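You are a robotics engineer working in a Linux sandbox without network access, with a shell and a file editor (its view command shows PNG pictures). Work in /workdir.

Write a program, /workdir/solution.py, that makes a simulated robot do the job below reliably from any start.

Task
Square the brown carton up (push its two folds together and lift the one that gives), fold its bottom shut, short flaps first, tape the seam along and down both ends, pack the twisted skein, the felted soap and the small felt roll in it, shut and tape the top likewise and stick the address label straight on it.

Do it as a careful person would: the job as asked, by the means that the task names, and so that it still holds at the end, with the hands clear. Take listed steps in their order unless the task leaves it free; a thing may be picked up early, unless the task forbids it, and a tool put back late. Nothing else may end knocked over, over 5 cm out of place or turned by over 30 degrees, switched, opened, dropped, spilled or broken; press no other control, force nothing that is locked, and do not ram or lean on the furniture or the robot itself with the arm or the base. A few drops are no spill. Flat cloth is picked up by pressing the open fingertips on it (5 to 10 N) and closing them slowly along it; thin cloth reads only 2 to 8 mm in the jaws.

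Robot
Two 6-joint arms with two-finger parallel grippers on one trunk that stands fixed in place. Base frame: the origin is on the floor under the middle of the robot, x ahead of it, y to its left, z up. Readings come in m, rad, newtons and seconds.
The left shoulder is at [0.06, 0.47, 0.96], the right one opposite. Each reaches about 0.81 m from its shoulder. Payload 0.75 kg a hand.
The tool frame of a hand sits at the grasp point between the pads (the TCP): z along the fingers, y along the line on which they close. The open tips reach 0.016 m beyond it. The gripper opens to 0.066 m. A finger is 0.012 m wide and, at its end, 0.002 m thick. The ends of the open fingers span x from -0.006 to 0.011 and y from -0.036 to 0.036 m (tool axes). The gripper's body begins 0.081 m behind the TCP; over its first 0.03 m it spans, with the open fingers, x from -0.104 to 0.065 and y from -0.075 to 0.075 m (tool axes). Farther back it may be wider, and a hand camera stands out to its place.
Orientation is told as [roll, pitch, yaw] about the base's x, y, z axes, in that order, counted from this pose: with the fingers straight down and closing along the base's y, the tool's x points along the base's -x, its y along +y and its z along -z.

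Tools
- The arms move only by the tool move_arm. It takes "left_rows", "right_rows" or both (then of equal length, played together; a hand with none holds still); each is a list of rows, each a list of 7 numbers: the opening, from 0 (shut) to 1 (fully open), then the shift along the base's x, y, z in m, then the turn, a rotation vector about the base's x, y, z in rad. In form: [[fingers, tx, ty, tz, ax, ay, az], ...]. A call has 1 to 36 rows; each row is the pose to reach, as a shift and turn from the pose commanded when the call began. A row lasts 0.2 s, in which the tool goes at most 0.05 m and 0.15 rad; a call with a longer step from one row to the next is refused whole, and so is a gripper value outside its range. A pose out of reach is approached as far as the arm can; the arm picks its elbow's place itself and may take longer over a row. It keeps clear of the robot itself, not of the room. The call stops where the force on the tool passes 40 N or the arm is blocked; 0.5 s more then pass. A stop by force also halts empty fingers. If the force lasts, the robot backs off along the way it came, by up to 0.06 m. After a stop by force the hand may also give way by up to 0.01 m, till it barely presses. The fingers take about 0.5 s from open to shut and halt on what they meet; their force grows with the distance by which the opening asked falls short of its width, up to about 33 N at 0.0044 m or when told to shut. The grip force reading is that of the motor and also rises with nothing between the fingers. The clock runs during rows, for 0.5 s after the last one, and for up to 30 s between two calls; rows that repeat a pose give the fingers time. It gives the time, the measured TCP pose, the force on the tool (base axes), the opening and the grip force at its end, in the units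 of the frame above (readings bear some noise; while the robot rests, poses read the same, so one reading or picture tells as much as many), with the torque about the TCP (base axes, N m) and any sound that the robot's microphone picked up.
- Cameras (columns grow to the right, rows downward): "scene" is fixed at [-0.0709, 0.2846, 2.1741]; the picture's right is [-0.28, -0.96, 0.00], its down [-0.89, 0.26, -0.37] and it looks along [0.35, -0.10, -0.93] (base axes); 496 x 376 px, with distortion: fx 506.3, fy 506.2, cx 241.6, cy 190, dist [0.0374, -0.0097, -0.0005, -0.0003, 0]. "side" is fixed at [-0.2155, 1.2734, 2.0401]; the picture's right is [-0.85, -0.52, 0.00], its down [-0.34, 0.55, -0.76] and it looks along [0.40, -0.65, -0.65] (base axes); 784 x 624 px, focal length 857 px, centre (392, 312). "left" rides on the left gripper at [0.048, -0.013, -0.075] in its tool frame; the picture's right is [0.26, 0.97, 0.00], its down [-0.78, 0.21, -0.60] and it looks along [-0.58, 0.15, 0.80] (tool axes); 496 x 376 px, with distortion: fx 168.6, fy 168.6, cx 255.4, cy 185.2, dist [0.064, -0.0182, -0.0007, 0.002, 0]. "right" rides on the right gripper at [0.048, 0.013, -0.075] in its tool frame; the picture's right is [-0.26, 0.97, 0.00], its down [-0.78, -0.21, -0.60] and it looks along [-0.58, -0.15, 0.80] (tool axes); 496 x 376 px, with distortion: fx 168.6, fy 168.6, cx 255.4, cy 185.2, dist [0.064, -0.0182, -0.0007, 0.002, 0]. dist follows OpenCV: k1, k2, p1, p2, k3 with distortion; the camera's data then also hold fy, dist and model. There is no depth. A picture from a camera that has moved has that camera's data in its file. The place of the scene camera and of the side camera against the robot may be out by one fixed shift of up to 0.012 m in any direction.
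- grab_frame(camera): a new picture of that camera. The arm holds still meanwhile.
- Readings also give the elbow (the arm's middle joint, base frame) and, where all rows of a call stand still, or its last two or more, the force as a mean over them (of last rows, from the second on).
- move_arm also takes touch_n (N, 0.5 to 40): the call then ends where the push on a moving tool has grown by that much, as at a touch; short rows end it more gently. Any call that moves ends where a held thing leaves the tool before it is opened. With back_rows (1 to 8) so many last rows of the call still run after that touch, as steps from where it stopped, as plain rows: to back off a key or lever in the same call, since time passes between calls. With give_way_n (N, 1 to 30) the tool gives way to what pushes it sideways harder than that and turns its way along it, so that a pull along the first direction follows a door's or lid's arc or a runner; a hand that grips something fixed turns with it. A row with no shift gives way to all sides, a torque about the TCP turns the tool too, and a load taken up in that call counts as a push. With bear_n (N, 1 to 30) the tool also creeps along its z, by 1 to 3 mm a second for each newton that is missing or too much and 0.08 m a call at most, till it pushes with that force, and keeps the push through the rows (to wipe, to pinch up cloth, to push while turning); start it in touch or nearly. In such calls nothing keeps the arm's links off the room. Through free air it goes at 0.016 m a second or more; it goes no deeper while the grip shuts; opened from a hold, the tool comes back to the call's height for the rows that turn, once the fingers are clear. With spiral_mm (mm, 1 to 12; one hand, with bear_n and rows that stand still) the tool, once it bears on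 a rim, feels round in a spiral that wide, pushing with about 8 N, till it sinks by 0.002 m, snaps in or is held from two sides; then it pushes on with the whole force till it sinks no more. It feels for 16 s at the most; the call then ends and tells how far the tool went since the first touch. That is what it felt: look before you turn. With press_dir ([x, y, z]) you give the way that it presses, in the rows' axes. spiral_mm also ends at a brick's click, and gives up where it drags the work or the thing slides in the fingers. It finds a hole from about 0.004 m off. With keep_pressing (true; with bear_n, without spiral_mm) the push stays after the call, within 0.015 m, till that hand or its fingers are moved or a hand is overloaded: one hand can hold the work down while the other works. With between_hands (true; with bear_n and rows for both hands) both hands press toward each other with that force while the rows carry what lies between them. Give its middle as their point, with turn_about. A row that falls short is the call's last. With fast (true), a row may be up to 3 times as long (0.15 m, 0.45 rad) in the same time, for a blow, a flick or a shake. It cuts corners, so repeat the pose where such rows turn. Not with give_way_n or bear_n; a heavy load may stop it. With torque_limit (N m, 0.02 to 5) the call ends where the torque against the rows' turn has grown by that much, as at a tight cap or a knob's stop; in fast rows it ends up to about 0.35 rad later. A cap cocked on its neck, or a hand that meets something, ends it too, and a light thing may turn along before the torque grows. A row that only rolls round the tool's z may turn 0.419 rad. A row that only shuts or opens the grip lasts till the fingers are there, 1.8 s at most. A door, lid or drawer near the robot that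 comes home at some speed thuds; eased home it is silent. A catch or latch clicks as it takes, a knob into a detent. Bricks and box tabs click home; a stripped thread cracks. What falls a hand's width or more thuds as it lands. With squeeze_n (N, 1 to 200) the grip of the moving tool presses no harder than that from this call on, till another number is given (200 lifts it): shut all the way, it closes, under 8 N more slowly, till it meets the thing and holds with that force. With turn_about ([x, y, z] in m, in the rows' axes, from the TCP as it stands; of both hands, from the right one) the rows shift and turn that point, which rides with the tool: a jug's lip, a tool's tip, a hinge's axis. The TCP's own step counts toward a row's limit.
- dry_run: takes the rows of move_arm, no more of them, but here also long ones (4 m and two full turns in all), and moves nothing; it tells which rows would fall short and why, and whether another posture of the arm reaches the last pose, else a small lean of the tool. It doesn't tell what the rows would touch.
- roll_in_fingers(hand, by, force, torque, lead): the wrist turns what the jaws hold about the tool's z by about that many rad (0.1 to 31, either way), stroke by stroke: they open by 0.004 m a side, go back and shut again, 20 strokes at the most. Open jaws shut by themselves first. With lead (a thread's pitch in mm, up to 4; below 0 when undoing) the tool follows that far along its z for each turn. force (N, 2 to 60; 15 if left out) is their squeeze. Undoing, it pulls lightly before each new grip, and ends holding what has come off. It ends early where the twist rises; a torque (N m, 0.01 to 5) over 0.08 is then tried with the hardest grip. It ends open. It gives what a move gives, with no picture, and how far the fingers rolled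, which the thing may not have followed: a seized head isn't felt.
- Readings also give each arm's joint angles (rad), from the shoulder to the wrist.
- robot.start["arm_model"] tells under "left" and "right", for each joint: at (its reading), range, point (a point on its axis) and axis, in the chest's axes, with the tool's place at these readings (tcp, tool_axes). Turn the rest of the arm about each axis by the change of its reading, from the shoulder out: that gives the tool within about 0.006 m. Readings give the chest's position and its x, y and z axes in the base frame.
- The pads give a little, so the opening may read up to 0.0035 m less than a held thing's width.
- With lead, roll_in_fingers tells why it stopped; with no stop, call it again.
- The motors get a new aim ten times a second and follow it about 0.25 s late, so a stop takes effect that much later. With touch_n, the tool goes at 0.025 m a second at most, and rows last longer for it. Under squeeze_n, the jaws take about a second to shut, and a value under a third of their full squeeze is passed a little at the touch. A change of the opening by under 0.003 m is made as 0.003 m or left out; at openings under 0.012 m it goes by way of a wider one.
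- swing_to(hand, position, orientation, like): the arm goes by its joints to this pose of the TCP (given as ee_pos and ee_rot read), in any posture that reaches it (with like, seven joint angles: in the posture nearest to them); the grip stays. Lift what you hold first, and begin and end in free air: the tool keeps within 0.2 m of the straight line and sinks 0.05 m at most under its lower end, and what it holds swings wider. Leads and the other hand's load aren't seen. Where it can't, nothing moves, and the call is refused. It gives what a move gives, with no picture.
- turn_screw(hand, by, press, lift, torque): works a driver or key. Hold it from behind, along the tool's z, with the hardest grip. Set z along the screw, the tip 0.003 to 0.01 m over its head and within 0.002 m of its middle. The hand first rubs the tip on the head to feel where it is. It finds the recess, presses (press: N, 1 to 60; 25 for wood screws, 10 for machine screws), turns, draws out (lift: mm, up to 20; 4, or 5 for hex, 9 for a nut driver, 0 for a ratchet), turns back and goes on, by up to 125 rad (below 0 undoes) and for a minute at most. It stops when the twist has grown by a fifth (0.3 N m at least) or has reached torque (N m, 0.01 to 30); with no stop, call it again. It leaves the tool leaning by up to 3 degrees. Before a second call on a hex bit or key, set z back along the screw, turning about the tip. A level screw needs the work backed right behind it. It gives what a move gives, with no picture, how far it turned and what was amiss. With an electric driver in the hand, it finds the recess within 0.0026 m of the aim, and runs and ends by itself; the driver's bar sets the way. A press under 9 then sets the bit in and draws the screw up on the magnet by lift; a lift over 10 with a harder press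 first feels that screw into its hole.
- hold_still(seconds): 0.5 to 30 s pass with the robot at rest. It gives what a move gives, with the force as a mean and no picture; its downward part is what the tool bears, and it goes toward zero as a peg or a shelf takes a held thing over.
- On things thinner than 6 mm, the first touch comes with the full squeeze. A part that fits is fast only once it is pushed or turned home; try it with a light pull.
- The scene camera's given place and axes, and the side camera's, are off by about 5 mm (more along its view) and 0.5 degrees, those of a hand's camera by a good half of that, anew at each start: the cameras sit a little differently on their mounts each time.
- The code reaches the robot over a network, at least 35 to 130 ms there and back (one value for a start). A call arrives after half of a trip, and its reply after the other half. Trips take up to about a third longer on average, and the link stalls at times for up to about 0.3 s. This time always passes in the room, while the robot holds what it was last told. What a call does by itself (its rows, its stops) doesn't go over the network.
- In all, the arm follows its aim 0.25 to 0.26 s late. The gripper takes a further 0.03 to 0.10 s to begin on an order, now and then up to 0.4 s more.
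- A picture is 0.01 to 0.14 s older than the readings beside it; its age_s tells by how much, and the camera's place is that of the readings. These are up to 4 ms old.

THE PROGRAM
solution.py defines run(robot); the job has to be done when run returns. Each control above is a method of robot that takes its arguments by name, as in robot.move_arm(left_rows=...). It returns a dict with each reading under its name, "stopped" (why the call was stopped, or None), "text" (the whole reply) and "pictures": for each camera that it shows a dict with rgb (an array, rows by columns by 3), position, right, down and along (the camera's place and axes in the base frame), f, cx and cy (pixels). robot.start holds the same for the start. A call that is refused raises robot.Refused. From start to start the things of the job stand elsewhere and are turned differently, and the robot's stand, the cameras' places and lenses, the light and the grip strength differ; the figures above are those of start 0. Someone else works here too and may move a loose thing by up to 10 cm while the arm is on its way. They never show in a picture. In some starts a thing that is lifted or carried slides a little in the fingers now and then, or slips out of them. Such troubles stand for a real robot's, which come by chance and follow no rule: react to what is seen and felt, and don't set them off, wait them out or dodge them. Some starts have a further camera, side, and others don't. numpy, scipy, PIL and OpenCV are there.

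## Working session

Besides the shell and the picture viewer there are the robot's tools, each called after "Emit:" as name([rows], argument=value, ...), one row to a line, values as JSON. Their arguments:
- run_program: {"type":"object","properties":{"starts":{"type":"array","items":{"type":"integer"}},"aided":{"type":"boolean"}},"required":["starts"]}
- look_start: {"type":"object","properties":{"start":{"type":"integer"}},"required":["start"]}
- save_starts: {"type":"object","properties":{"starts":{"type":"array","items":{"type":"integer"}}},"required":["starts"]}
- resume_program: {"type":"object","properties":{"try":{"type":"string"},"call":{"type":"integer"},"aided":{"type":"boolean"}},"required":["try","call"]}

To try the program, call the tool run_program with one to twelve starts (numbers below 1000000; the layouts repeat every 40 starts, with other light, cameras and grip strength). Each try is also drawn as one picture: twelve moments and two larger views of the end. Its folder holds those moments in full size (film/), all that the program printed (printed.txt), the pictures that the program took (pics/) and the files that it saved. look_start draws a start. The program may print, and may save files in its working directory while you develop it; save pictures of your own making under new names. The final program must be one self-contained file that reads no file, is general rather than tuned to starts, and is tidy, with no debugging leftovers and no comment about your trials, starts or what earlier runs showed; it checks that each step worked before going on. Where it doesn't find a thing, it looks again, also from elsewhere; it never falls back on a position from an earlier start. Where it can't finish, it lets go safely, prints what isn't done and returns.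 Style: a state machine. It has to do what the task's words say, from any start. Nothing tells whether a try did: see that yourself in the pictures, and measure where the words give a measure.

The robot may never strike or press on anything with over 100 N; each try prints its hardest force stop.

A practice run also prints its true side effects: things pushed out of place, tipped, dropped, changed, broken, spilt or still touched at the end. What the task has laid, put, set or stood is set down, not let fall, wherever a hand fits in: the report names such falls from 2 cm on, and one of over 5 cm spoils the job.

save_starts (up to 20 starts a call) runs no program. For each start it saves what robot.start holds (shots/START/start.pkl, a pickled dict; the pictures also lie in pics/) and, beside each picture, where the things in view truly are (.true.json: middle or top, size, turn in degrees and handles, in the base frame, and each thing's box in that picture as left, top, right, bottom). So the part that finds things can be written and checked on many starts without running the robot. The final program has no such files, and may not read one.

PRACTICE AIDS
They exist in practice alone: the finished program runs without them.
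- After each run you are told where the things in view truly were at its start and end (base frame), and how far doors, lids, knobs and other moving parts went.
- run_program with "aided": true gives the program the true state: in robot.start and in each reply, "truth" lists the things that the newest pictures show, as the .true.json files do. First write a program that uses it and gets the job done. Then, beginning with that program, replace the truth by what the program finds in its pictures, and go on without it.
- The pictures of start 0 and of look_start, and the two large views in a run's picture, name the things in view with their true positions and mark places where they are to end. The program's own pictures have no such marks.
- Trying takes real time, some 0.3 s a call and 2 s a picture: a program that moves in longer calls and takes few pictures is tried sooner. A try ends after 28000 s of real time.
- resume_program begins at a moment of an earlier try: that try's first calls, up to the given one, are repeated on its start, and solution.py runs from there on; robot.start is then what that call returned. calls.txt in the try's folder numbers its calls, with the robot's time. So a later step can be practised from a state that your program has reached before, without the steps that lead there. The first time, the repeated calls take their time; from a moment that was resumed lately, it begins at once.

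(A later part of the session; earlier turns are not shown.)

Emit:
run_program(starts=[120,121,122,123,124,125,126,127], aided=true)

```text
start 120: the program ran to its end; ended at 910 s after 531 calls; force stops 0; side effects: none; picture: runs/150_start120/film.png
truly, at the start (base frame, m): brown carton middle [0.495, 0.122, 0.742], turned -85.0 degrees; twisted skein middle [0.518, 0.535, 0.758], turned 175.0 degrees; brown carton inside top [0.451, 0.119, 0.813], turned -85.0 degrees; felted soap middle [0.387, 0.399, 0.756], turned 102.0 degrees; small felt roll middle [0.475, 0.335, 0.759], turned -74.0 degrees; address label middle [0.499, -0.385, 0.815], turned -81.0 degrees; brown carton back bottom flap middle [0.421, -0.024, 0.751], turned to 0.0 degrees (shut 90.0, open 0.0); brown carton front bottom flap middle [0.409, 0.115, 0.742], turned to 0.0 degrees (shut 90.0, open 0.0); brown carton left bottom flap middle [0.41, 0.15, 0.748], turned to 0.0 degrees (shut 90.0, open 0.0); brown carton back wall middle [0.507, -0.017, 0.751], turned to 178.0 degrees (shut 90.0, open 0.0); brown carton left wall middle [0.492, 0.157, 0.748], turned to 2.0 degrees (shut 90.0, open 0.0); leaflet middle [0.71, 0.42, 0.887], turned -88.0 degrees; brown carton back top flap middle [0.593, -0.01, 0.751], turned to 0.0 degrees (shut 90.0, open 0.0); teal tape gun middle [0.531, -0.195, 0.769], turned -3.0 degrees; brown carton front top flap middle [0.581, 0.13, 0.742], turned to 0.0 degrees (shut 90.0, open 0.0); brown carton left top flap middle [0.574, 0.164, 0.748], turned to 0.0 degrees (shut 90.0, open 0.0)
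truly, at the end (base frame, m): brown carton middle [0.382, -0.067, 0.792], turned 150.0 degrees; twisted skein middle [0.374, -0.035, 0.766], turned 153.0 degrees; brown carton inside top [0.418, -0.005, 0.748], turned 150.0 degrees; felted soap middle [0.413, 0.033, 0.762], turned 149.0 degrees; small felt roll middle [0.385, 0.002, 0.787], turned -27.0 degrees; address label middle [0.404, -0.021, 0.845], turned -122.0 degrees; brown carton right top flap middle [0.354, 0.033, 0.839], turned to 90.0 degrees (shut 90.0, open 0.0); brown carton front top flap middle [0.4, -0.036, 0.843], turned to 90.3 degrees (shut 90.0, open 0.0); brown carton back top flap middle [0.43, 0.029, 0.843], turned to 90.3 degrees (shut 90.0, open 0.0); brown carton left top flap middle [0.476, -0.04, 0.839], turned to 90.9 degrees (shut 90.0, open 0.0); brown carton right wall middle [0.322, 0.049, 0.792], turned to 87.3 degrees (shut 90.0, open 0.0); brown carton back wall middle [0.448, 0.061, 0.792], turned to 92.7 degrees (shut 90.0, open 0.0); brown carton left wall middle [0.508, -0.056, 0.792], turned to 87.3 degrees (shut 90.0, open 0.0); teal tape gun middle [0.53, -0.202, 0.769], turned -2.0 degrees; brown carton front bottom flap middle [0.4, -0.036, 0.742], turned to 90.0 degrees (shut 90.0, open 0.0); brown carton back bottom flap middle [0.43, 0.029, 0.742], turned to 90.0 degrees (shut 90.0, open 0.0)
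truly, parts that move: brown carton back bottom flap turns from 90 (shut) to 0 (open) degrees: 0 at the start, 0 to 90.4 on the way, 90 at the end; brown carton front bottom flap turns from 90 (shut) to 0 (open) degrees: 0 at the start, -4.6 to 90.8 on the way, 90 at the end; brown carton left bottom flap turns from 90 (shut) to 0 (open) degrees: 0 at the start, -2.1 to 107.3 on the way, 89.7 at the end; brown carton back wall turns from 90 (shut) to 0 (open) degrees: 178 at the start, 45 to 178 on the way, 92.7 at the end; brown carton left wall turns from 90 (shut) to 0 (open) degrees: 2 at the start, 2 to 135 on the way, 87.3 at the end; brown carton back top flap turns from 90 (shut) to 0 (open) degrees: 0 at the start, -34.7 to 90.4 on the way, 90.3 at the end; brown carton front top flap turns from 90 (shut) to 0 (open) degrees: 0 at the start, -35.4 to 90.4 on the way, 90.3 at the end; brown carton left top flap turns from 90 (shut) to 0 (open) degrees: 0 at the start, -1.8 to 162.6 on the way, 90.9 at the end
survey@0 make_room@31 slide@31 inspect_lying@37 make_room@41 square@41 inspect_lying@60 stand_up@64 short@78 crease_far@97 near@110 right@133 left@139 take_gun@146 right_gun@154 tape@159 put_gun@196 check_tape@201 tip_over@209 set_upright@223 spread@237 pick@249 stow@262 pick@274 stow@286 pick@299 stow@312 pick@323 gather@329 short@341 crease_far@366 near@379 right@402 left@408 take_gun@415 right_gun@423 tape@429 put_gun@470 check_tape@475 take_label@486 stick_label@500 press_label@518 -> done

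start 121: the program ran to its end; ended at 876 s after 525 calls; force stops 0; side effects: none; picture: runs/150_start121/film.png
truly, at the start (base frame, m): brown carton middle [0.465, 0.11, 0.742], turned -90.0 degrees; twisted skein middle [0.337, 0.382, 0.758], turned -107.0 degrees; brown carton inside top [0.42, 0.11, 0.813], turned -90.0 degrees; felted soap middle [0.532, 0.296, 0.756], turned -39.0 degrees; small felt roll middle [0.535, 0.441, 0.759], turned 103.0 degrees; address label middle [0.495, -0.41, 0.815], turned -90.0 degrees; brown carton left bottom flap middle [0.383, 0.145, 0.748], turned to 0.0 degrees (shut 90.0, open 0.0); brown carton left wall middle [0.465, 0.145, 0.748], turned to 2.0 degrees (shut 90.0, open 0.0); brown carton back bottom flap middle [0.379, -0.03, 0.751], turned to 0.0 degrees (shut 90.0, open 0.0); brown carton front bottom flap middle [0.379, 0.11, 0.742], turned to 0.0 degrees (shut 90.0, open 0.0); leaflet middle [0.684, 0.32, 0.887], turned -90.0 degrees; brown carton left top flap middle [0.547, 0.145, 0.748], turned to 0.0 degrees (shut 90.0, open 0.0); brown carton back wall middle [0.465, -0.03, 0.751], turned to 178.0 degrees (shut 90.0, open 0.0); brown carton front top flap middle [0.551, 0.11, 0.742], turned to 0.0 degrees (shut 90.0, open 0.0); brown carton back top flap middle [0.551, -0.03, 0.751], turned to 0.0 degrees (shut 90.0, open 0.0); teal tape gun middle [0.489, -0.243, 0.769], turned 6.0 degrees
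truly, at the end (base frame, m): brown carton middle [0.357, -0.055, 0.792], turned 152.0 degrees; twisted skein middle [0.345, -0.018, 0.766], turned -33.0 degrees; brown carton inside top [0.39, 0.008, 0.748], turned 152.0 degrees; felted soap middle [0.382, 0.047, 0.762], turned -27.0 degrees; small felt roll middle [0.359, 0.016, 0.789], turned 152.0 degrees; address label middle [0.369, -0.006, 0.845], turned -118.0 degrees; brown carton right top flap middle [0.325, 0.044, 0.839], turned to 90.0 degrees (shut 90.0, open 0.0); brown carton front top flap middle [0.374, -0.024, 0.843], turned to 90.3 degrees (shut 90.0, open 0.0); brown carton back top flap middle [0.401, 0.043, 0.843], turned to 90.3 degrees (shut 90.0, open 0.0); brown carton left top flap middle [0.45, -0.025, 0.839], turned to 90.7 degrees (shut 90.0, open 0.0); brown carton back wall middle [0.418, 0.075, 0.792], turned to 92.8 degrees (shut 90.0, open 0.0); brown carton right wall middle [0.293, 0.06, 0.792], turned to 87.2 degrees (shut 90.0, open 0.0); brown carton left wall middle [0.482, -0.04, 0.792], turned to 87.2 degrees (shut 90.0, open 0.0); teal tape gun middle [0.488, -0.248, 0.769], turned 5.0 degrees; brown carton front bottom flap middle [0.374, -0.024, 0.742], turned to 90.0 degrees (shut 90.0, open 0.0); brown carton back bottom flap middle [0.401, 0.043, 0.742], turned to 90.0 degrees (shut 90.0, open 0.0)
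truly, parts that move: brown carton left bottom flap turns from 90 (shut) to 0 (open) degrees: 0 at the start, -2.1 to 101.3 on the way, 89.7 at the end; brown carton left wall turns from 90 (shut) to 0 (open) degrees: 2 at the start, 2 to 135 on the way, 87.2 at the end; brown carton back bottom flap turns from 90 (shut) to 0 (open) degrees: 0 at the start, -0.1 to 90.3 on the way, 90 at the end; brown carton front bottom flap turns from 90 (shut) to 0 (open) degrees: 0 at the start, -4.8 to 90.5 on the way, 90 at the end; brown carton left top flap turns from 90 (shut) to 0 (open) degrees: 0 at the start, -2.7 to 163.2 on the way, 90.7 at the end; brown carton back wall turns from 90 (shut) to 0 (open) degrees: 178 at the start, 45 to 178 on the way, 92.8 at the end; brown carton front top flap turns from 90 (shut) to 0 (open) degrees: 0 at the start, -37.5 to 90.4 on the way, 90.3 at the end; brown carton back top flap turns from 90 (shut) to 0 (open) degrees: 0 at the start, -35.5 to 90.4 on the way, 90.3 at the end
  FIT 226 on  0.356 0.049 2 sh-3 q0.85 -3,6,1@4/-1 -4,0,4@5/2 ? -2,1,-3@7/6
survey@0 make_room@31 slide@31 inspect_lying@37 make_room@41 square@41 inspect_lying@60 stand_up@64 short@78 crease_far@97 near@109 right@132 left@138 take_gun@145 right_gun@153 tape@158 put_gun@195 check_tape@200 tip_over@208 set_upright@222 spread@236 pick@248 stow@258 pick@270 stow@282 pick@295 stow@308 pick@319 gather@325 short@337 crease_far@362 near@375 right@398 left@404 take_gun@411 right_gun@419 tape@424 put_gun@461 check_tape@466 take_label@477 stick_label@492 press_label@512 -> done

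start 122: the program ran to its end; ended at 244 s after 116 calls; force stops 1, the hardest at 41 N; side effects: none; picture: runs/150_start122/film.png
truly, at the start (base frame, m): brown carton middle [0.379, 0.138, 0.742], turned -82.0 degrees; twisted skein middle [0.294, 0.369, 0.758], turned -112.0 degrees; brown carton inside top [0.335, 0.131, 0.813], turned -82.0 degrees; felted soap middle [0.41, 0.369, 0.756], turned 144.0 degrees; small felt roll middle [0.497, 0.365, 0.759], turned -94.0 degrees; address label middle [0.541, -0.487, 0.815], turned -92.0 degrees; brown carton back bottom flap middle [0.312, -0.013, 0.751], turned to 0.0 degrees (shut 90.0, open 0.0); brown carton back wall middle [0.398, -0.001, 0.751], turned to 178.0 degrees (shut 90.0, open 0.0); brown carton front bottom flap middle [0.293, 0.126, 0.742], turned to 0.0 degrees (shut 90.0, open 0.0); brown carton left bottom flap middle [0.292, 0.161, 0.748], turned to 0.0 degrees (shut 90.0, open 0.0); brown carton back top flap middle [0.483, 0.011, 0.751], turned to 0.0 degrees (shut 90.0, open 0.0); brown carton left wall middle [0.374, 0.172, 0.748], turned to 2.0 degrees (shut 90.0, open 0.0); brown carton front top flap middle [0.464, 0.149, 0.742], turned to 0.0 degrees (shut 90.0, open 0.0); brown carton left top flap middle [0.456, 0.184, 0.748], turned to 0.0 degrees (shut 90.0, open 0.0); leaflet middle [0.634, 0.27, 0.887], turned -90.0 degrees; teal tape gun middle [0.481, -0.309, 0.769], turned -6.0 degrees
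truly, at the end (base frame, m): brown carton middle [0.383, 0.21, 0.742], turned -86.0 degrees; twisted skein middle [0.292, 0.383, 0.758], turned -116.0 degrees; brown carton inside top [0.338, 0.207, 0.813], turned -86.0 degrees; felted soap middle [0.409, 0.374, 0.756], turned 145.0 degrees; small felt roll middle [0.501, 0.397, 0.759], turned -100.0 degrees; address label middle [0.541, -0.487, 0.815], turned -92.0 degrees; brown carton back wall middle [0.393, 0.075, 0.78], turned to 165.6 degrees (shut 90.0, open 0.0); brown carton right wall middle [0.396, 0.037, 0.759], turned to 14.4 degrees (shut 90.0, open 0.0); brown carton back top flap middle [0.479, 0.081, 0.78], turned to 0.0 degrees (shut 90.0, open 0.0); brown carton right top flap middle [0.478, 0.044, 0.759], turned to 0.0 degrees (shut 90.0, open 0.0); brown carton back bottom flap middle [0.307, 0.069, 0.78], turned to 0.0 degrees (shut 90.0, open 0.0); brown carton right bottom flap middle [0.313, 0.031, 0.759], turned to 0.0 degrees (shut 90.0, open 0.0); brown carton left bottom flap middle [0.298, 0.242, 0.763], turned to 0.1 degrees (shut 90.0, open 0.0); brown carton left wall middle [0.38, 0.248, 0.763], turned to 14.4 degrees (shut 90.0, open 0.0); brown carton front bottom flap middle [0.297, 0.204, 0.742], turned to 0.1 degrees (shut 90.0, open 0.0); brown carton front top flap middle [0.469, 0.217, 0.742], turned to 0.1 degrees (shut 90.0, open 0.0)
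truly, parts that move: brown carton back bottom flap turns from 90 (shut) to 0 (open) degrees: 0 at the start, 0 to 0 on the way, 0 at the end; brown carton back wall turns from 90 (shut) to 0 (open) degrees: 178 at the start, 72.6 to 178 on the way, 165.6 at the end; brown carton front bottom flap turns from 90 (shut) to 0 (open) degrees: 0 at the start, 0 to 0.1 on the way, 0.1 at the end; brown carton left bottom flap turns from 90 (shut) to 0 (open) degrees: 0 at the start, 0 to 0.1 on the way, 0.1 at the end; brown carton back top flap turns from 90 (shut) to 0 (open) degrees: 0 at the start, 0 to 0 on the way, 0 at the end; brown carton left wall turns from 90 (shut) to 0 (open) degrees: 2 at the start, 2 to 107.4 on the way, 14.4 at the end; brown carton front top flap turns from 90 (shut) to 0 (open) degrees: 0 at the start, 0 to 0.1 on the way, 0.1 at the end; brown carton left top flap turns from 90 (shut) to 0 (open) degrees: 0 at the start, 0 to 0.3 on the way, 0.3 at the end
  STOP 46 in row 10 (left hand): the force on the tool passed its limit at 41 N (the reading
square: stopped in row 10 (left hand): the force on the tool passed its limit at 41 N (the readings are from after the stop); the commanded pose is now the measured one
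  REACH flatten:1577 right short 0.024 to [0.395 0.012 0.86 ] q [ 0.92  0.85  0.89  0.13  1.27 -0.79]
survey@0 make_room@31 square@31 recover@46 inspect_lying@51 flatten@55 inspect_lying@57 make_room@61 square@61 inspect_lying@80 flatten@84 inspect_lying@86 flatten@90 inspect_lying@92 flatten@96 inspect_lying@98 flatten@102 inspect_lying@104 flatten@108 inspect_lying@110 flatten@114 inspect_lying@116 -> inspect_lying

start 123: the program ran to its end; ended at 901 s after 545 calls; force stops 0; side effects: none; picture: runs/150_start123/film.png
truly, at the start (base frame, m): brown carton middle [0.375, 0.128, 0.742], turned -95.0 degrees; twisted skein middle [0.245, 0.292, 0.758], turned 50.0 degrees; brown carton inside top [0.33, 0.131, 0.813], turned -95.0 degrees; felted soap middle [0.353, 0.356, 0.756], turned 91.0 degrees; small felt roll middle [0.455, 0.315, 0.759], turned 129.0 degrees; address label middle [0.298, -0.443, 0.815], turned -115.0 degrees; brown carton back wall middle [0.364, -0.012, 0.751], turned to 178.0 degrees (shut 90.0, open 0.0); brown carton back bottom flap middle [0.277, -0.005, 0.751], turned to 0.0 degrees (shut 90.0, open 0.0); leaflet middle [0.584, 0.32, 0.887], turned -90.0 degrees; brown carton back top flap middle [0.45, -0.019, 0.751], turned to 0.0 degrees (shut 90.0, open 0.0); brown carton front bottom flap middle [0.289, 0.135, 0.742], turned to 0.0 degrees (shut 90.0, open 0.0); brown carton front top flap middle [0.461, 0.121, 0.742], turned to 0.0 degrees (shut 90.0, open 0.0); teal tape gun middle [0.451, -0.232, 0.769], turned 23.0 degrees; brown carton left wall middle [0.378, 0.163, 0.748], turned to 2.0 degrees (shut 90.0, open 0.0); bobbin winder plug middle [0.702, 0.36, 0.995], turned 90.0 degrees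; brown carton left bottom flap middle [0.295, 0.169, 0.748], turned to 0.0 degrees (shut 90.0, open 0.0)
truly, at the end (base frame, m): brown carton middle [0.37, -0.048, 0.792], turned 155.0 degrees; twisted skein middle [0.353, -0.014, 0.766], turned 156.0 degrees; brown carton inside top [0.401, 0.017, 0.748], turned 155.0 degrees; felted soap middle [0.392, 0.058, 0.762], turned 154.0 degrees; small felt roll middle [0.371, 0.018, 0.783], turned -24.0 degrees; address label middle [0.393, 0.016, 0.845], turned 65.0 degrees; brown carton front top flap middle [0.385, -0.015, 0.843], turned to 90.3 degrees (shut 90.0, open 0.0); brown carton right top flap middle [0.334, 0.051, 0.839], turned to 90.0 degrees (shut 90.0, open 0.0); brown carton back top flap middle [0.41, 0.053, 0.843], turned to 90.3 degrees (shut 90.0, open 0.0); brown carton left top flap middle [0.462, -0.013, 0.839], turned to 90.9 degrees (shut 90.0, open 0.0); brown carton back wall middle [0.426, 0.085, 0.792], turned to 92.8 degrees (shut 90.0, open 0.0); brown carton right wall middle [0.301, 0.065, 0.792], turned to 87.2 degrees (shut 90.0, open 0.0); teal tape gun middle [0.46, -0.242, 0.769], turned 17.0 degrees; brown carton left wall middle [0.495, -0.027, 0.792], turned to 87.2 degrees (shut 90.0, open 0.0); leaflet middle [0.584, 0.32, 0.887], turned -90.0 degrees; brown carton front bottom flap middle [0.385, -0.015, 0.742], turned to 90.0 degrees (shut 90.0, open 0.0)
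truly, parts that move: brown carton back wall turns from 90 (shut) to 0 (open) degrees: 178 at the start, 45 to 178 on the way, 92.8 at the end; brown carton back bottom flap turns from 90 (shut) to 0 (open) degrees: 0 at the start, 0 to 90.4 on the way, 90 at the end; brown carton back top flap turns from 90 (shut) to 0 (open) degrees: 0 at the start, -33.7 to 90.3 on the way, 90.3 at the end; brown carton front bottom flap turns from 90 (shut) to 0 (open) degrees: 0 at the start, -4.7 to 90.7 on the way, 90 at the end; brown carton front top flap turns from 90 (shut) to 0 (open) degrees: 0 at the start, -37.7 to 90.4 on the way, 90.3 at the end; brown carton left wall turns from 90 (shut) to 0 (open) degrees: 2 at the start, 2 to 135 on the way, 87.2 at the end; brown carton left bottom flap turns from 90 (shut) to 0 (open) degrees: 0 at the start, -2 to 103.7 on the way, 89.7 at the end; brown carton left top flap turns from 90 (shut) to 0 (open) degrees: 0 at the start, -1.6 to 160.3 on the way, 90.9 at the end
  FIT 215 on  0.355 0.050 1 sh0 q0.85 -3,4,1@-2/-1 -3,-0,-0@-1/2 ? -3,-1,1@8/5
survey@0 make_room@31 square@31 inspect_lying@50 stand_up@54 short@68 crease_far@87 near@100 right@123 left@129 take_gun@136 right_gun@144 tape@147 put_gun@186 check_tape@191 tip_over@201 set_upright@215 spread@229 pick@241 stow@259 pick@271 stow@284 pick@297 stow@311 pick@321 gather@327 short@339 crease_far@364 near@378 right@401 left@407 take_gun@414 right_gun@425 tape@429 put_gun@469 check_tape@474 take_label@486 stick_label@511 press_label@532 -> done

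start 124: the program ran to its end; ended at 958 s after 563 calls; force stops 0; side effects: none; picture: runs/150_start124/film.png
truly, at the start (base frame, m): twisted skein middle [0.376, 0.577, 0.758], turned -174.0 degrees; brown carton inside top [0.37, 0.21, 0.813], turned -90.0 degrees; felted soap middle [0.362, 0.468, 0.756], turned -18.0 degrees; small felt roll middle [0.534, 0.409, 0.759], turned 96.0 degrees; address label middle [0.445, -0.31, 0.815], turned -90.0 degrees; brown carton back bottom flap middle [0.329, 0.07, 0.751], turned to 0.0 degrees (shut 90.0, open 0.0); brown carton right bottom flap middle [0.333, 0.035, 0.744], turned to -0.0 degrees (shut 90.0, open 0.0); brown carton back wall middle [0.415, 0.07, 0.751], turned to 178.0 degrees (shut 90.0, open 0.0); brown carton front bottom flap middle [0.329, 0.21, 0.742], turned to 0.0 degrees (shut 90.0, open 0.0); brown carton left bottom flap middle [0.333, 0.245, 0.748], turned to 0.0 degrees (shut 90.0, open 0.0); brown carton back top flap middle [0.501, 0.07, 0.751], turned to 0.0 degrees (shut 90.0, open 0.0); brown carton right top flap middle [0.497, 0.035, 0.744], turned to -0.0 degrees (shut 90.0, open 0.0); brown carton left wall middle [0.415, 0.245, 0.748], turned to 2.0 degrees (shut 90.0, open 0.0); teal tape gun middle [0.439, -0.144, 0.769], turned 6.0 degrees; brown carton front top flap middle [0.501, 0.21, 0.742], turned to 0.0 degrees (shut 90.0, open 0.0); brown carton left top flap middle [0.497, 0.245, 0.748], turned to 0.0 degrees (shut 90.0, open 0.0)
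truly, at the end (base frame, m): brown carton middle [0.37, -0.042, 0.792], turned 160.0 degrees; twisted skein middle [0.353, -0.003, 0.766], turned 159.0 degrees; felted soap middle [0.379, 0.066, 0.762], turned -22.0 degrees; small felt roll middle [0.357, 0.034, 0.787], turned 160.0 degrees; address label middle [0.377, 0.006, 0.845], turned -109.0 degrees; brown carton front top flap middle [0.382, -0.008, 0.843], turned to 90.3 degrees (shut 90.0, open 0.0); brown carton back top flap middle [0.401, 0.062, 0.843], turned to 90.3 degrees (shut 90.0, open 0.0); brown carton right top flap middle [0.325, 0.052, 0.839], turned to 90.0 degrees (shut 90.0, open 0.0); brown carton left top flap middle [0.458, 0.001, 0.839], turned to 90.8 degrees (shut 90.0, open 0.0); brown carton back wall middle [0.413, 0.095, 0.792], turned to 92.6 degrees (shut 90.0, open 0.0); brown carton right wall middle [0.291, 0.063, 0.792], turned to 87.4 degrees (shut 90.0, open 0.0); teal tape gun middle [0.443, -0.153, 0.769], turned 7.0 degrees; brown carton left wall middle [0.492, -0.009, 0.792], turned to 87.4 degrees (shut 90.0, open 0.0); label feeder middle [0.471, -0.31, 0.777], turned -90.0 degrees; brown carton front bottom flap middle [0.382, -0.008, 0.742], turned to 90.0 degrees (shut 90.0, open 0.0); brown carton right bottom flap middle [0.325, 0.052, 0.745], turned to 89.7 degrees (shut 90.0, open 0.0)
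truly, parts that move: brown carton back bottom flap turns from 90 (shut) to 0 (open) degrees: 0 at the start, 0 to 90.4 on the way, 90 at the end; brown carton right bottom flap turns from 90 (shut) to 0 (open) degrees: -0 at the start, -0.4 to 162.5 on the way, 89.7 at the end; brown carton back wall turns from 90 (shut) to 0 (open) degrees: 178 at the start, 45 to 178 on the way, 92.6 at the end; brown carton front bottom flap turns from 90 (shut) to 0 (open) degrees: 0 at the start, -5.1 to 90.6 on the way, 90 at the end; brown carton left bottom flap turns from 90 (shut) to 0 (open) degrees: 0 at the start, -2.2 to 103.2 on the way, 89.7 at the end; brown carton back top flap turns from 90 (shut) to 0 (open) degrees: 0 at the start, -34.7 to 90.4 on the way, 90.3 at the end; brown carton right top flap turns from 90 (shut) to 0 (open) degrees: -0 at the start, -0 to 101.2 on the way, 90 at the end; brown carton left wall turns from 90 (shut) to 0 (open) degrees: 2 at the start, 2 to 135 on the way, 87.4 at the end
  FIT 89 bot 0.368 0.058 -51 sh-22 q0.80 -7,7,-0@-1/0 -2,4,-0@2/1 -1,14,-0@-1/3 -8,18,-0@0/1
fold_short: the carton has been moved
  FIT 162 bot 0.354 0.050 -24 sh-9 q0.67 3,-3,-0@94/93 12,-6,-0@2/1 5,1,-0@102/102 -5,3,1@90/91
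  STOP 226 in row 12 (right hand): the held thing left the tool; the commanded pose is now th
put_gun: stopped in row 12 (right hand): the held thing left the tool; the commanded pose is now the measured one
survey@0 make_room@32 slide@32 inspect_lying@38 make_room@42 square@42 inspect_lying@61 stand_up@65 short@79 recover@89 inspect@96 short@100 crease_far@119 near@133 right@156 left@168 take_gun@175 right_gun@183 tape@186 put_gun@223 recover@226 inspect@231 check_tape@235 tip_over@243 set_upright@258 spread@272 pick@284 stow@297 pick@309 stow@321 pick@334 stow@347 pick@356 gather@362 short@374 crease_far@399 near@413 right@436 left@442 take_gun@449 right_gun@460 tape@464 put_gun@504 check_tape@509 take_label@521 stick_label@532 press_label@550 -> done

start 125: the program ran to its end; ended at 1114 s after 648 calls; force stops 6, the hardest at 49 N; side effects: none; picture: runs/150_start125/film.png
truly, at the start (base frame, m): brown carton middle [0.422, 0.247, 0.742], turned -72.0 degrees; twisted skein middle [0.352, 0.605, 0.758], turned 81.0 degrees; brown carton inside top [0.379, 0.233, 0.813], turned -72.0 degrees; felted soap middle [0.432, 0.432, 0.756], turned -76.0 degrees; small felt roll middle [0.483, 0.611, 0.759], turned 141.0 degrees; address label middle [0.499, -0.306, 0.815], turned -103.0 degrees; brown carton back bottom flap middle [0.383, 0.087, 0.751], turned to 0.0 degrees (shut 90.0, open 0.0); brown carton right bottom flap middle [0.398, 0.055, 0.744], turned to -0.0 degrees (shut 90.0, open 0.0); brown carton front bottom flap middle [0.34, 0.221, 0.742], turned to 0.0 degrees (shut 90.0, open 0.0); brown carton back wall middle [0.465, 0.114, 0.751], turned to 178.0 degrees (shut 90.0, open 0.0); brown carton right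 wall middle [0.476, 0.081, 0.744], turned to 2.0 degrees (shut 90.0, open 0.0); brown carton left bottom flap middle [0.333, 0.255, 0.748], turned to 0.0 degrees (shut 90.0, open 0.0); brown carton left wall middle [0.411, 0.281, 0.748], turned to 2.0 degrees (shut 90.0, open 0.0); brown carton left top flap middle [0.489, 0.306, 0.748], turned to 0.0 degrees (shut 90.0, open 0.0); leaflet middle [0.638, 0.352, 0.887], turned -85.0 degrees; brown carton back top flap middle [0.547, 0.141, 0.751], turned to 0.0 degrees (shut 90.0, open 0.0)
truly, at the end (base frame, m): brown carton middle [0.352, -0.03, 0.792], turned 156.0 degrees; twisted skein middle [0.337, -0.001, 0.766], turned 156.0 degrees; brown carton inside top [0.381, 0.036, 0.748], turned 156.0 degrees; felted soap middle [0.377, 0.079, 0.762], turned -27.0 degrees; small felt roll middle [0.345, 0.041, 0.772], turned 156.0 degrees; address label middle [0.5, -0.306, 0.815], turned -103.0 degrees; brown carton front top flap middle [0.363, -0.004, 0.864], turned to 53.1 degrees (shut 90.0, open 0.0); brown carton back top flap middle [0.398, 0.076, 0.865], turned to 52.0 degrees (shut 90.0, open 0.0); brown carton right top flap middle [0.315, 0.065, 0.841], turned to 87.2 degrees (shut 90.0, open 0.0); brown carton left top flap middle [0.446, 0.007, 0.837], turned to 92.9 degrees (shut 90.0, open 0.0); brown carton back wall middle [0.409, 0.102, 0.792], turned to 90.4 degrees (shut 90.0, open 0.0); brown carton right wall middle [0.283, 0.079, 0.792], turned to 89.6 degrees (shut 90.0, open 0.0); brown carton left wall middle [0.478, -0.007, 0.792], turned to 89.6 degrees (shut 90.0, open 0.0); brown carton front bottom flap middle [0.366, 0.003, 0.742], turned to 90.0 degrees (shut 90.0, open 0.0);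 brown carton right bottom flap middle [0.315, 0.065, 0.745], turned to 89.7 degrees (shut 90.0, open 0.0); teal tape gun middle [0.524, -0.19, 0.769], turned 21.0 degrees
truly, parts that move: brown carton back bottom flap turns from 90 (shut) to 0 (open) degrees: 0 at the start, 0 to 90.4 on the way, 90 at the end; brown carton right bottom flap turns from 90 (shut) to 0 (open) degrees: -0 at the start, -0 to 160.6 on the way, 89.7 at the end; brown carton front bottom flap turns from 90 (shut) to 0 (open) degrees: 0 at the start, -5 to 90.4 on the way, 90 at the end; brown carton back wall turns from 90 (shut) to 0 (open) degrees: 178 at the start, 45 to 178 on the way, 90.4 at the end; brown carton right wall turns from 90 (shut) to 0 (open) degrees: 2 at the start, 2 to 135 on the way, 89.6 at the end; brown carton left bottom flap turns from 90 (shut) to 0 (open) degrees: 0 at the start, -2 to 100.7 on the way, 89.7 at the end; brown carton left wall turns from 90 (shut) to 0 (open) degrees: 2 at the start, 2 to 135 on the way, 89.6 at the end; brown carton left top flap turns from 90 (shut) to 0 (open) degrees: 0 at the start, -3.9 to 163.5 on the way, 92.9 at the end
  choose right [0.17, 53.418, 12.0] [ 0.9  1.1  0.6  0.   1.3 -0. ] 7.74
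  choose right [0.2, 51.352, 12.0] [ 0.9  1.1  0.6  0.   1.3 -0. ] 6.03
  STOP 464 in row 10 (right hand): the held thing left the tool; the commanded pose is now th
take_gun: stopped in row 10 (right hand): the held thing left the tool; the commanded pose is now the measured one
  STOP 495 in row 3 (right hand): the force on the tool passed its limit at 48 N (the reading
take_gun: stopped in row 3 (right hand): the force on the tool passed its limit at 48 N (the readings are from after the stop); the commanded pose is now the measured one
take_gun: stopped in row 3 (right hand): the force on the tool passed its limit at 47 N (the readings are from after the stop); the commanded pose is now the measured one
take_gun: stopped in row 3 (right hand): the force on the tool passed its limit at 40 N (the readings are from after the stop); the commanded pose is now the measured one
take_gun: stopped in row 3 (right hand): the force on the tool passed its limit at 43 N (the readings are from after the stop); the commanded pose is now the measured one
take_gun: stopped in row 3 (right hand): the force on the tool passed its limit at 49 N (the readings are from after the stop); the commanded pose is now the measured one
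take_gun: stopped in row 3 (right hand): the force on the tool passed its limit at 41 N (the readings are from after the stop); the commanded pose is now the measured one
survey@0 make_room@32 slide@32 inspect_lying@36 make_room@40 slide@40 inspect_lying@44 make_room@48 slide@48 inspect_lying@52 make_room@56 slide@56 inspect_lying@62 make_room@66 square@66 inspect_lying@82 make_room@86 square@86 inspect_lying@105 stand_up@109 short@123 crease_far@142 near@156 right@179 left@185 take_gun@192 right_gun@200 tape@203 put_gun@242 check_tape@247 tip_over@255 set_upright@269 spread@283 pick@295 stow@305 pick@317 stow@330 pick@343 stow@353 pick@363 gather@369 short@381 crease_far@406 near@420 right@443 left@449 take_gun@456 recover@464 inspect@469 right@473 left@479 take_gun@486 recover@495 inspect@501 right@505 left@511 take_gun@518 recover@524 inspect@530 right@534 left@540 take_gun@547 recover@551 inspect@558 right@562 left@568 take_gun@575 recover@581 inspect@587 right@591 left@597 take_gun@604 recover@610 inspect@616 right@620 left@626 take_gun@633 recover@637 inspect@644 right@648 -> fold_right

start 126: the program ran to its end; ended at 923 s after 538 calls; force stops 0; side effects: none; picture: runs/150_start126/film.png
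truly, at the start (base frame, m): brown carton middle [0.515, 0.11, 0.742], turned -90.0 degrees; twisted skein middle [0.471, 0.307, 0.758], turned 158.0 degrees; brown carton inside top [0.47, 0.11, 0.813], turned -90.0 degrees; felted soap middle [0.503, 0.471, 0.756], turned 102.0 degrees; small felt roll middle [0.379, 0.472, 0.759], turned -114.0 degrees; address label middle [0.545, -0.41, 0.815], turned -90.0 degrees; brown carton back bottom flap middle [0.429, -0.03, 0.751], turned to 0.0 degrees (shut 90.0, open 0.0); brown carton right bottom flap middle [0.433, -0.065, 0.744], turned to -0.0 degrees (shut 90.0, open 0.0); brown carton front bottom flap middle [0.429, 0.11, 0.742], turned to 0.0 degrees (shut 90.0, open 0.0); brown carton left bottom flap middle [0.433, 0.145, 0.748], turned to 0.0 degrees (shut 90.0, open 0.0); brown carton back wall middle [0.515, -0.03, 0.751], turned to 178.0 degrees (shut 90.0, open 0.0); brown carton right wall middle [0.515, -0.065, 0.744], turned to 2.0 degrees (shut 90.0, open 0.0); brown carton left wall middle [0.515, 0.145, 0.748], turned to 2.0 degrees (shut 90.0, open 0.0); leaflet middle [0.734, 0.32, 0.887], turned -90.0 degrees; brown carton back top flap middle [0.601, -0.03, 0.751], turned to 0.0 degrees (shut 90.0, open 0.0); teal tape gun middle [0.539, -0.243, 0.769], turned 6.0 degrees
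truly, at the end (base frame, m): brown carton middle [0.383, -0.064, 0.792], turned 150.0 degrees; twisted skein middle [0.369, -0.031, 0.766], turned 149.0 degrees; brown carton inside top [0.419, -0.002, 0.748], turned 150.0 degrees; felted soap middle [0.412, 0.04, 0.762], turned 149.0 degrees; small felt roll middle [0.382, 0.004, 0.781], turned -30.0 degrees; address label middle [0.398, -0.019, 0.845], turned -119.0 degrees; brown carton right top flap middle [0.356, 0.036, 0.839], turned to 90.0 degrees (shut 90.0, open 0.0); brown carton front top flap middle [0.401, -0.033, 0.843], turned to 90.3 degrees (shut 90.0, open 0.0); brown carton back top flap middle [0.433, 0.032, 0.843], turned to 90.3 degrees (shut 90.0, open 0.0); brown carton left top flap middle [0.478, -0.038, 0.839], turned to 91.0 degrees (shut 90.0, open 0.0); brown carton right wall middle [0.325, 0.054, 0.792], turned to 87.9 degrees (shut 90.0, open 0.0); brown carton back wall middle [0.451, 0.063, 0.792], turned to 92.1 degrees (shut 90.0, open 0.0); brown carton left wall middle [0.509, -0.055, 0.792], turned to 87.9 degrees (shut 90.0, open 0.0); brown carton right bottom flap middle [0.356, 0.036, 0.745], turned to 89.7 degrees (shut 90.0, open 0.0); brown carton front bottom flap middle [0.401, -0.033, 0.742], turned to 90.0 degrees (shut 90.0, open 0.0); brown carton back bottom flap middle [0.433, 0.032, 0.742], turned to 90.0 degrees (shut 90.0, open 0.0)
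truly, parts that move: brown carton back bottom flap turns from 90 (shut) to 0 (open) degrees: 0 at the start, -1 to 90.4 on the way, 90 at the end; brown carton right bottom flap turns from 90 (shut) to 0 (open) degrees: -0 at the start, -0 to 165 on the way, 89.7 at the end; brown carton front bottom flap turns from 90 (shut) to 0 (open) degrees: 0 at the start, -5.2 to 90.7 on the way, 90 at the end; brown carton left bottom flap turns from 90 (shut) to 0 (open) degrees: 0 at the start, -2.3 to 101.3 on the way, 89.7 at the end; brown carton back wall turns from 90 (shut) to 0 (open) degrees: 178 at the start, 45 to 178 on the way, 92.1 at the end; brown carton right wall turns from 90 (shut) to 0 (open) degrees: 2 at the start, 2 to 135 on the way, 87.9 at the end; brown carton left wall turns from 90 (shut) to 0 (open) degrees: 2 at the start, 2 to 135 on the way, 87.9 at the end; brown carton back top flap turns from 90 (shut) to 0 (open) degrees: 0 at the start, -34.2 to 90.4 on the way, 90.3 at the end
  FIT 234 on  0.399 0.047 1 sh-1 q0.85 -5,3,1@2/-1 -5,-0,1@1/1 ? -5,-1,-0@3/1
survey@0 make_room@31 slide@31 inspect_lying@37 make_room@41 square@41 inspect_lying@63 stand_up@67 short@81 crease_far@106 near@119 right@142 left@148 take_gun@155 right_gun@163 tape@168 put_gun@207 check_tape@212 tip_over@220 set_upright@234 spread@248 pick@260 stow@272 pick@284 stow@295 pick@308 stow@318 pick@330 gather@336 short@348 crease_far@373 near@386 right@409 left@415 take_gun@422 right_gun@430 tape@435 put_gun@476 check_tape@481 take_label@492 stick_label@505 press_label@525 -> done

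start 127: the program ran to its end; ended at 923 s after 529 calls; force stops 0; side effects: none; picture: runs/150_start127/film.png
truly, at the start (base frame, m): brown carton middle [0.365, 0.09, 0.742], turned -71.0 degrees; twisted skein middle [0.337, 0.307, 0.758], turned -175.0 degrees; brown carton inside top [0.323, 0.076, 0.813], turned -71.0 degrees; felted soap middle [0.495, 0.262, 0.756], turned 169.0 degrees; small felt roll middle [0.389, 0.438, 0.759], turned -119.0 degrees; address label middle [0.535, -0.46, 0.815], turned -86.0 degrees; brown carton back bottom flap middle [0.329, -0.07, 0.751], turned to 0.0 degrees (shut 90.0, open 0.0); brown carton back wall middle [0.411, -0.042, 0.751], turned to 178.0 degrees (shut 90.0, open 0.0); brown carton right wall middle [0.422, -0.075, 0.744], turned to 2.0 degrees (shut 90.0, open 0.0); brown carton back top flap middle [0.492, -0.013, 0.751], turned to 0.0 degrees (shut 90.0, open 0.0); brown carton front bottom flap middle [0.283, 0.062, 0.742], turned to 0.0 degrees (shut 90.0, open 0.0); brown carton left bottom flap middle [0.276, 0.097, 0.748], turned to 0.0 degrees (shut 90.0, open 0.0); brown carton left wall middle [0.354, 0.124, 0.748], turned to 2.0 degrees (shut 90.0, open 0.0); teal tape gun middle [0.422, -0.276, 0.769], turned -4.0 degrees; brown carton front top flap middle [0.447, 0.119, 0.742], turned to 0.0 degrees (shut 90.0, open 0.0); brown carton left top flap middle [0.431, 0.151, 0.748], turned to 0.0 degrees (shut 90.0, open 0.0)
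truly, at the end (base frame, m): brown carton middle [0.362, -0.052, 0.792], turned 152.0 degrees; twisted skein middle [0.35, -0.017, 0.766], turned -25.0 degrees; brown carton inside top [0.395, 0.012, 0.748], turned 152.0 degrees; felted soap middle [0.39, 0.049, 0.762], turned -30.0 degrees; small felt roll middle [0.36, 0.02, 0.788], turned -26.0 degrees; address label middle [0.384, -0.005, 0.845], turned -119.0 degrees; brown carton front top flap middle [0.378, -0.02, 0.843], turned to 90.3 degrees (shut 90.0, open 0.0); brown carton right top flap middle [0.331, 0.047, 0.839], turned to 90.0 degrees (shut 90.0, open 0.0); brown carton back top flap middle [0.409, 0.045, 0.843], turned to 90.3 degrees (shut 90.0, open 0.0); brown carton left top flap middle [0.456, -0.022, 0.839], turned to 90.0 degrees (shut 90.0, open 0.0); brown carton right wall middle [0.299, 0.063, 0.792], turned to 88.5 degrees (shut 90.0, open 0.0); brown carton back wall middle [0.426, 0.077, 0.792], turned to 91.5 degrees (shut 90.0, open 0.0); teal tape gun middle [0.422, -0.28, 0.769], turned -3.0 degrees; brown carton left wall middle [0.488, -0.038, 0.792], turned to 88.5 degrees (shut 90.0, open 0.0); brown carton front bottom flap middle [0.378, -0.02, 0.742], turned to 90.0 degrees (shut 90.0, open 0.0); brown carton back bottom flap middle [0.409, 0.045, 0.742], turned to 90.0 degrees (shut 90.0, open 0.0)
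truly, parts that move: brown carton back bottom flap turns from 90 (shut) to 0 (open) degrees: 0 at the start, 0 to 90.4 on the way, 90 at the end; brown carton back wall turns from 90 (shut) to 0 (open) degrees: 178 at the start, 45 to 178 on the way, 91.5 at the end; brown carton right wall turns from 90 (shut) to 0 (open) degrees: 2 at the start, 2 to 135 on the way, 88.5 at the end; brown carton back top flap turns from 90 (shut) to 0 (open) degrees: 0 at the start, -36 to 90.3 on the way, 90.3 at the end; brown carton front bottom flap turns from 90 (shut) to 0 (open) degrees: 0 at the start, -4.3 to 90.5 on the way, 90 at the end; brown carton left bottom flap turns from 90 (shut) to 0 (open) degrees: 0 at the start, -1.6 to 106.9 on the way, 89.7 at the end; brown carton left wall turns from 90 (shut) to 0 (open) degrees: 2 at the start, 2 to 135 on the way, 88.5 at the end; brown carton front top flap turns from 90 (shut) to 0 (open) degrees: 0 at the start, -37.1 to 90.4 on the way, 90.3 at the end
  FIT 219 on  0.355 0.051 -1 sh1 q0.85 -8,5,1@2/-1 -6,1,-1@2/1 ? -9,1,2@6/5
  FIT 394 upr 0.386 0.013 -30 sh2 q0.83 -6,1,-0@87/84 -6,1,-0@-10/6 -6,2,-0@103/104 -6,2,-0@-6/-7
survey@0 make_room@31 square@31 inspect_lying@50 stand_up@54 short@68 crease_far@87 near@100 right@123 left@129 take_gun@136 right_gun@144 tape@149 put_gun@192 check_tape@197 tip_over@205 set_upright@219 spread@233 pick@245 stow@255 pick@268 stow@281 pick@295 stow@305 pick@316 gather@322 short@334 crease_far@359 near@371 right@394 left@400 take_gun@407 right_gun@415 tape@420 put_gun@464 check_tape@469 take_label@481 stick_label@495 press_label@516 -> done
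```

```bash
cd /workdir && sed -n 266,304p dev/src/c_job.py
```

```text
            self.hands.travel({arm: (vec(x, y * arm.side, z), lean(toward * arm.side, tilt, roll * arm.side), 1)
                               for arm in (self.L, self.R)})
            views += [self.eyes.look(self.L), self.eyes.look(self.R)]
        views.append(self.eyes.look())
        self.flat, share = self.eyes.calibrate(views)
        if share < 0.55:
            return "survey"
        self.front = table_front(views)
        self.solid["back"] = [between((self.front + 0.35, -0.02, 0), (1, 0.7, 1.04)), between((self.front + 0.49, -1, 0), (1, 1, 1.1))]
        for name in PARTS:
            side = 1 if name in ITEMS else -1
            place, score = spot(name, [v for v in views if not v.arm or v.arm.side == side], (self.front + 0.2, 0.36 * side), 0.3)
            if score < 0.4:
                return "survey"
            self.note(name, place)
        self.carton = lying(self.flat, 0)
        return "make_room"

    # ------------------------------------------------------------ squaring the carton

    def berth(self, yaw, wish, nearest=0.36, gap=0.045):
        """A place for the standing carton at the table's front, as near to the y wished for as other things allow."""
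        x = max(nearest, self.front + 0.03 + 0.05 * abs(cos(yaw)) + 0.025 * abs(sin(yaw)))
        rim = np.array([rot(Z, yaw) @ vec(a, b, 0.03) for a in np.linspace(-0.105, 0.105, 5) for b in (-0.07, 0, 0.07)])
        things = [b for name in ITEMS for b in self.solid.get(name, [])]
        hand = self.R.balls(*self.to_handle(25, 0)[-1])

        def cost(y):
            balls = np.column_stack([rim + vec(x, y, TABLE), np.full(len(rim), gap)])
            walls = block((x, y, TABLE), yaw, (LONG + 0.03, SHORT + 0.03, 0.36))
            return abs(y - wish) + 8 * overlap(balls, self.solid["gun"]) + 5 * overlap(balls, things) + 8 * overlap(hand, [walls])

        return vec(x, min(np.arange(-0.08, 0.12, 0.005), key=cost), yaw)

    def taping_berth(self):
        """With the seam across the right arm, the gun reaches both of its ends."""
        place = self.berth(ramp(self.front, 0.33, 0.38, -27, -35), ramp(self.front, 0.29, 0.37, 0.015, -0.01),
                           0.385 if self.carton.pose == "upright" else 0.36, 0.028)
        return level(place, azimuth(place - self.R.shoulder) - ramp(self.R.range_to(place), 0.62, 0.65, 84, 87.5))
```

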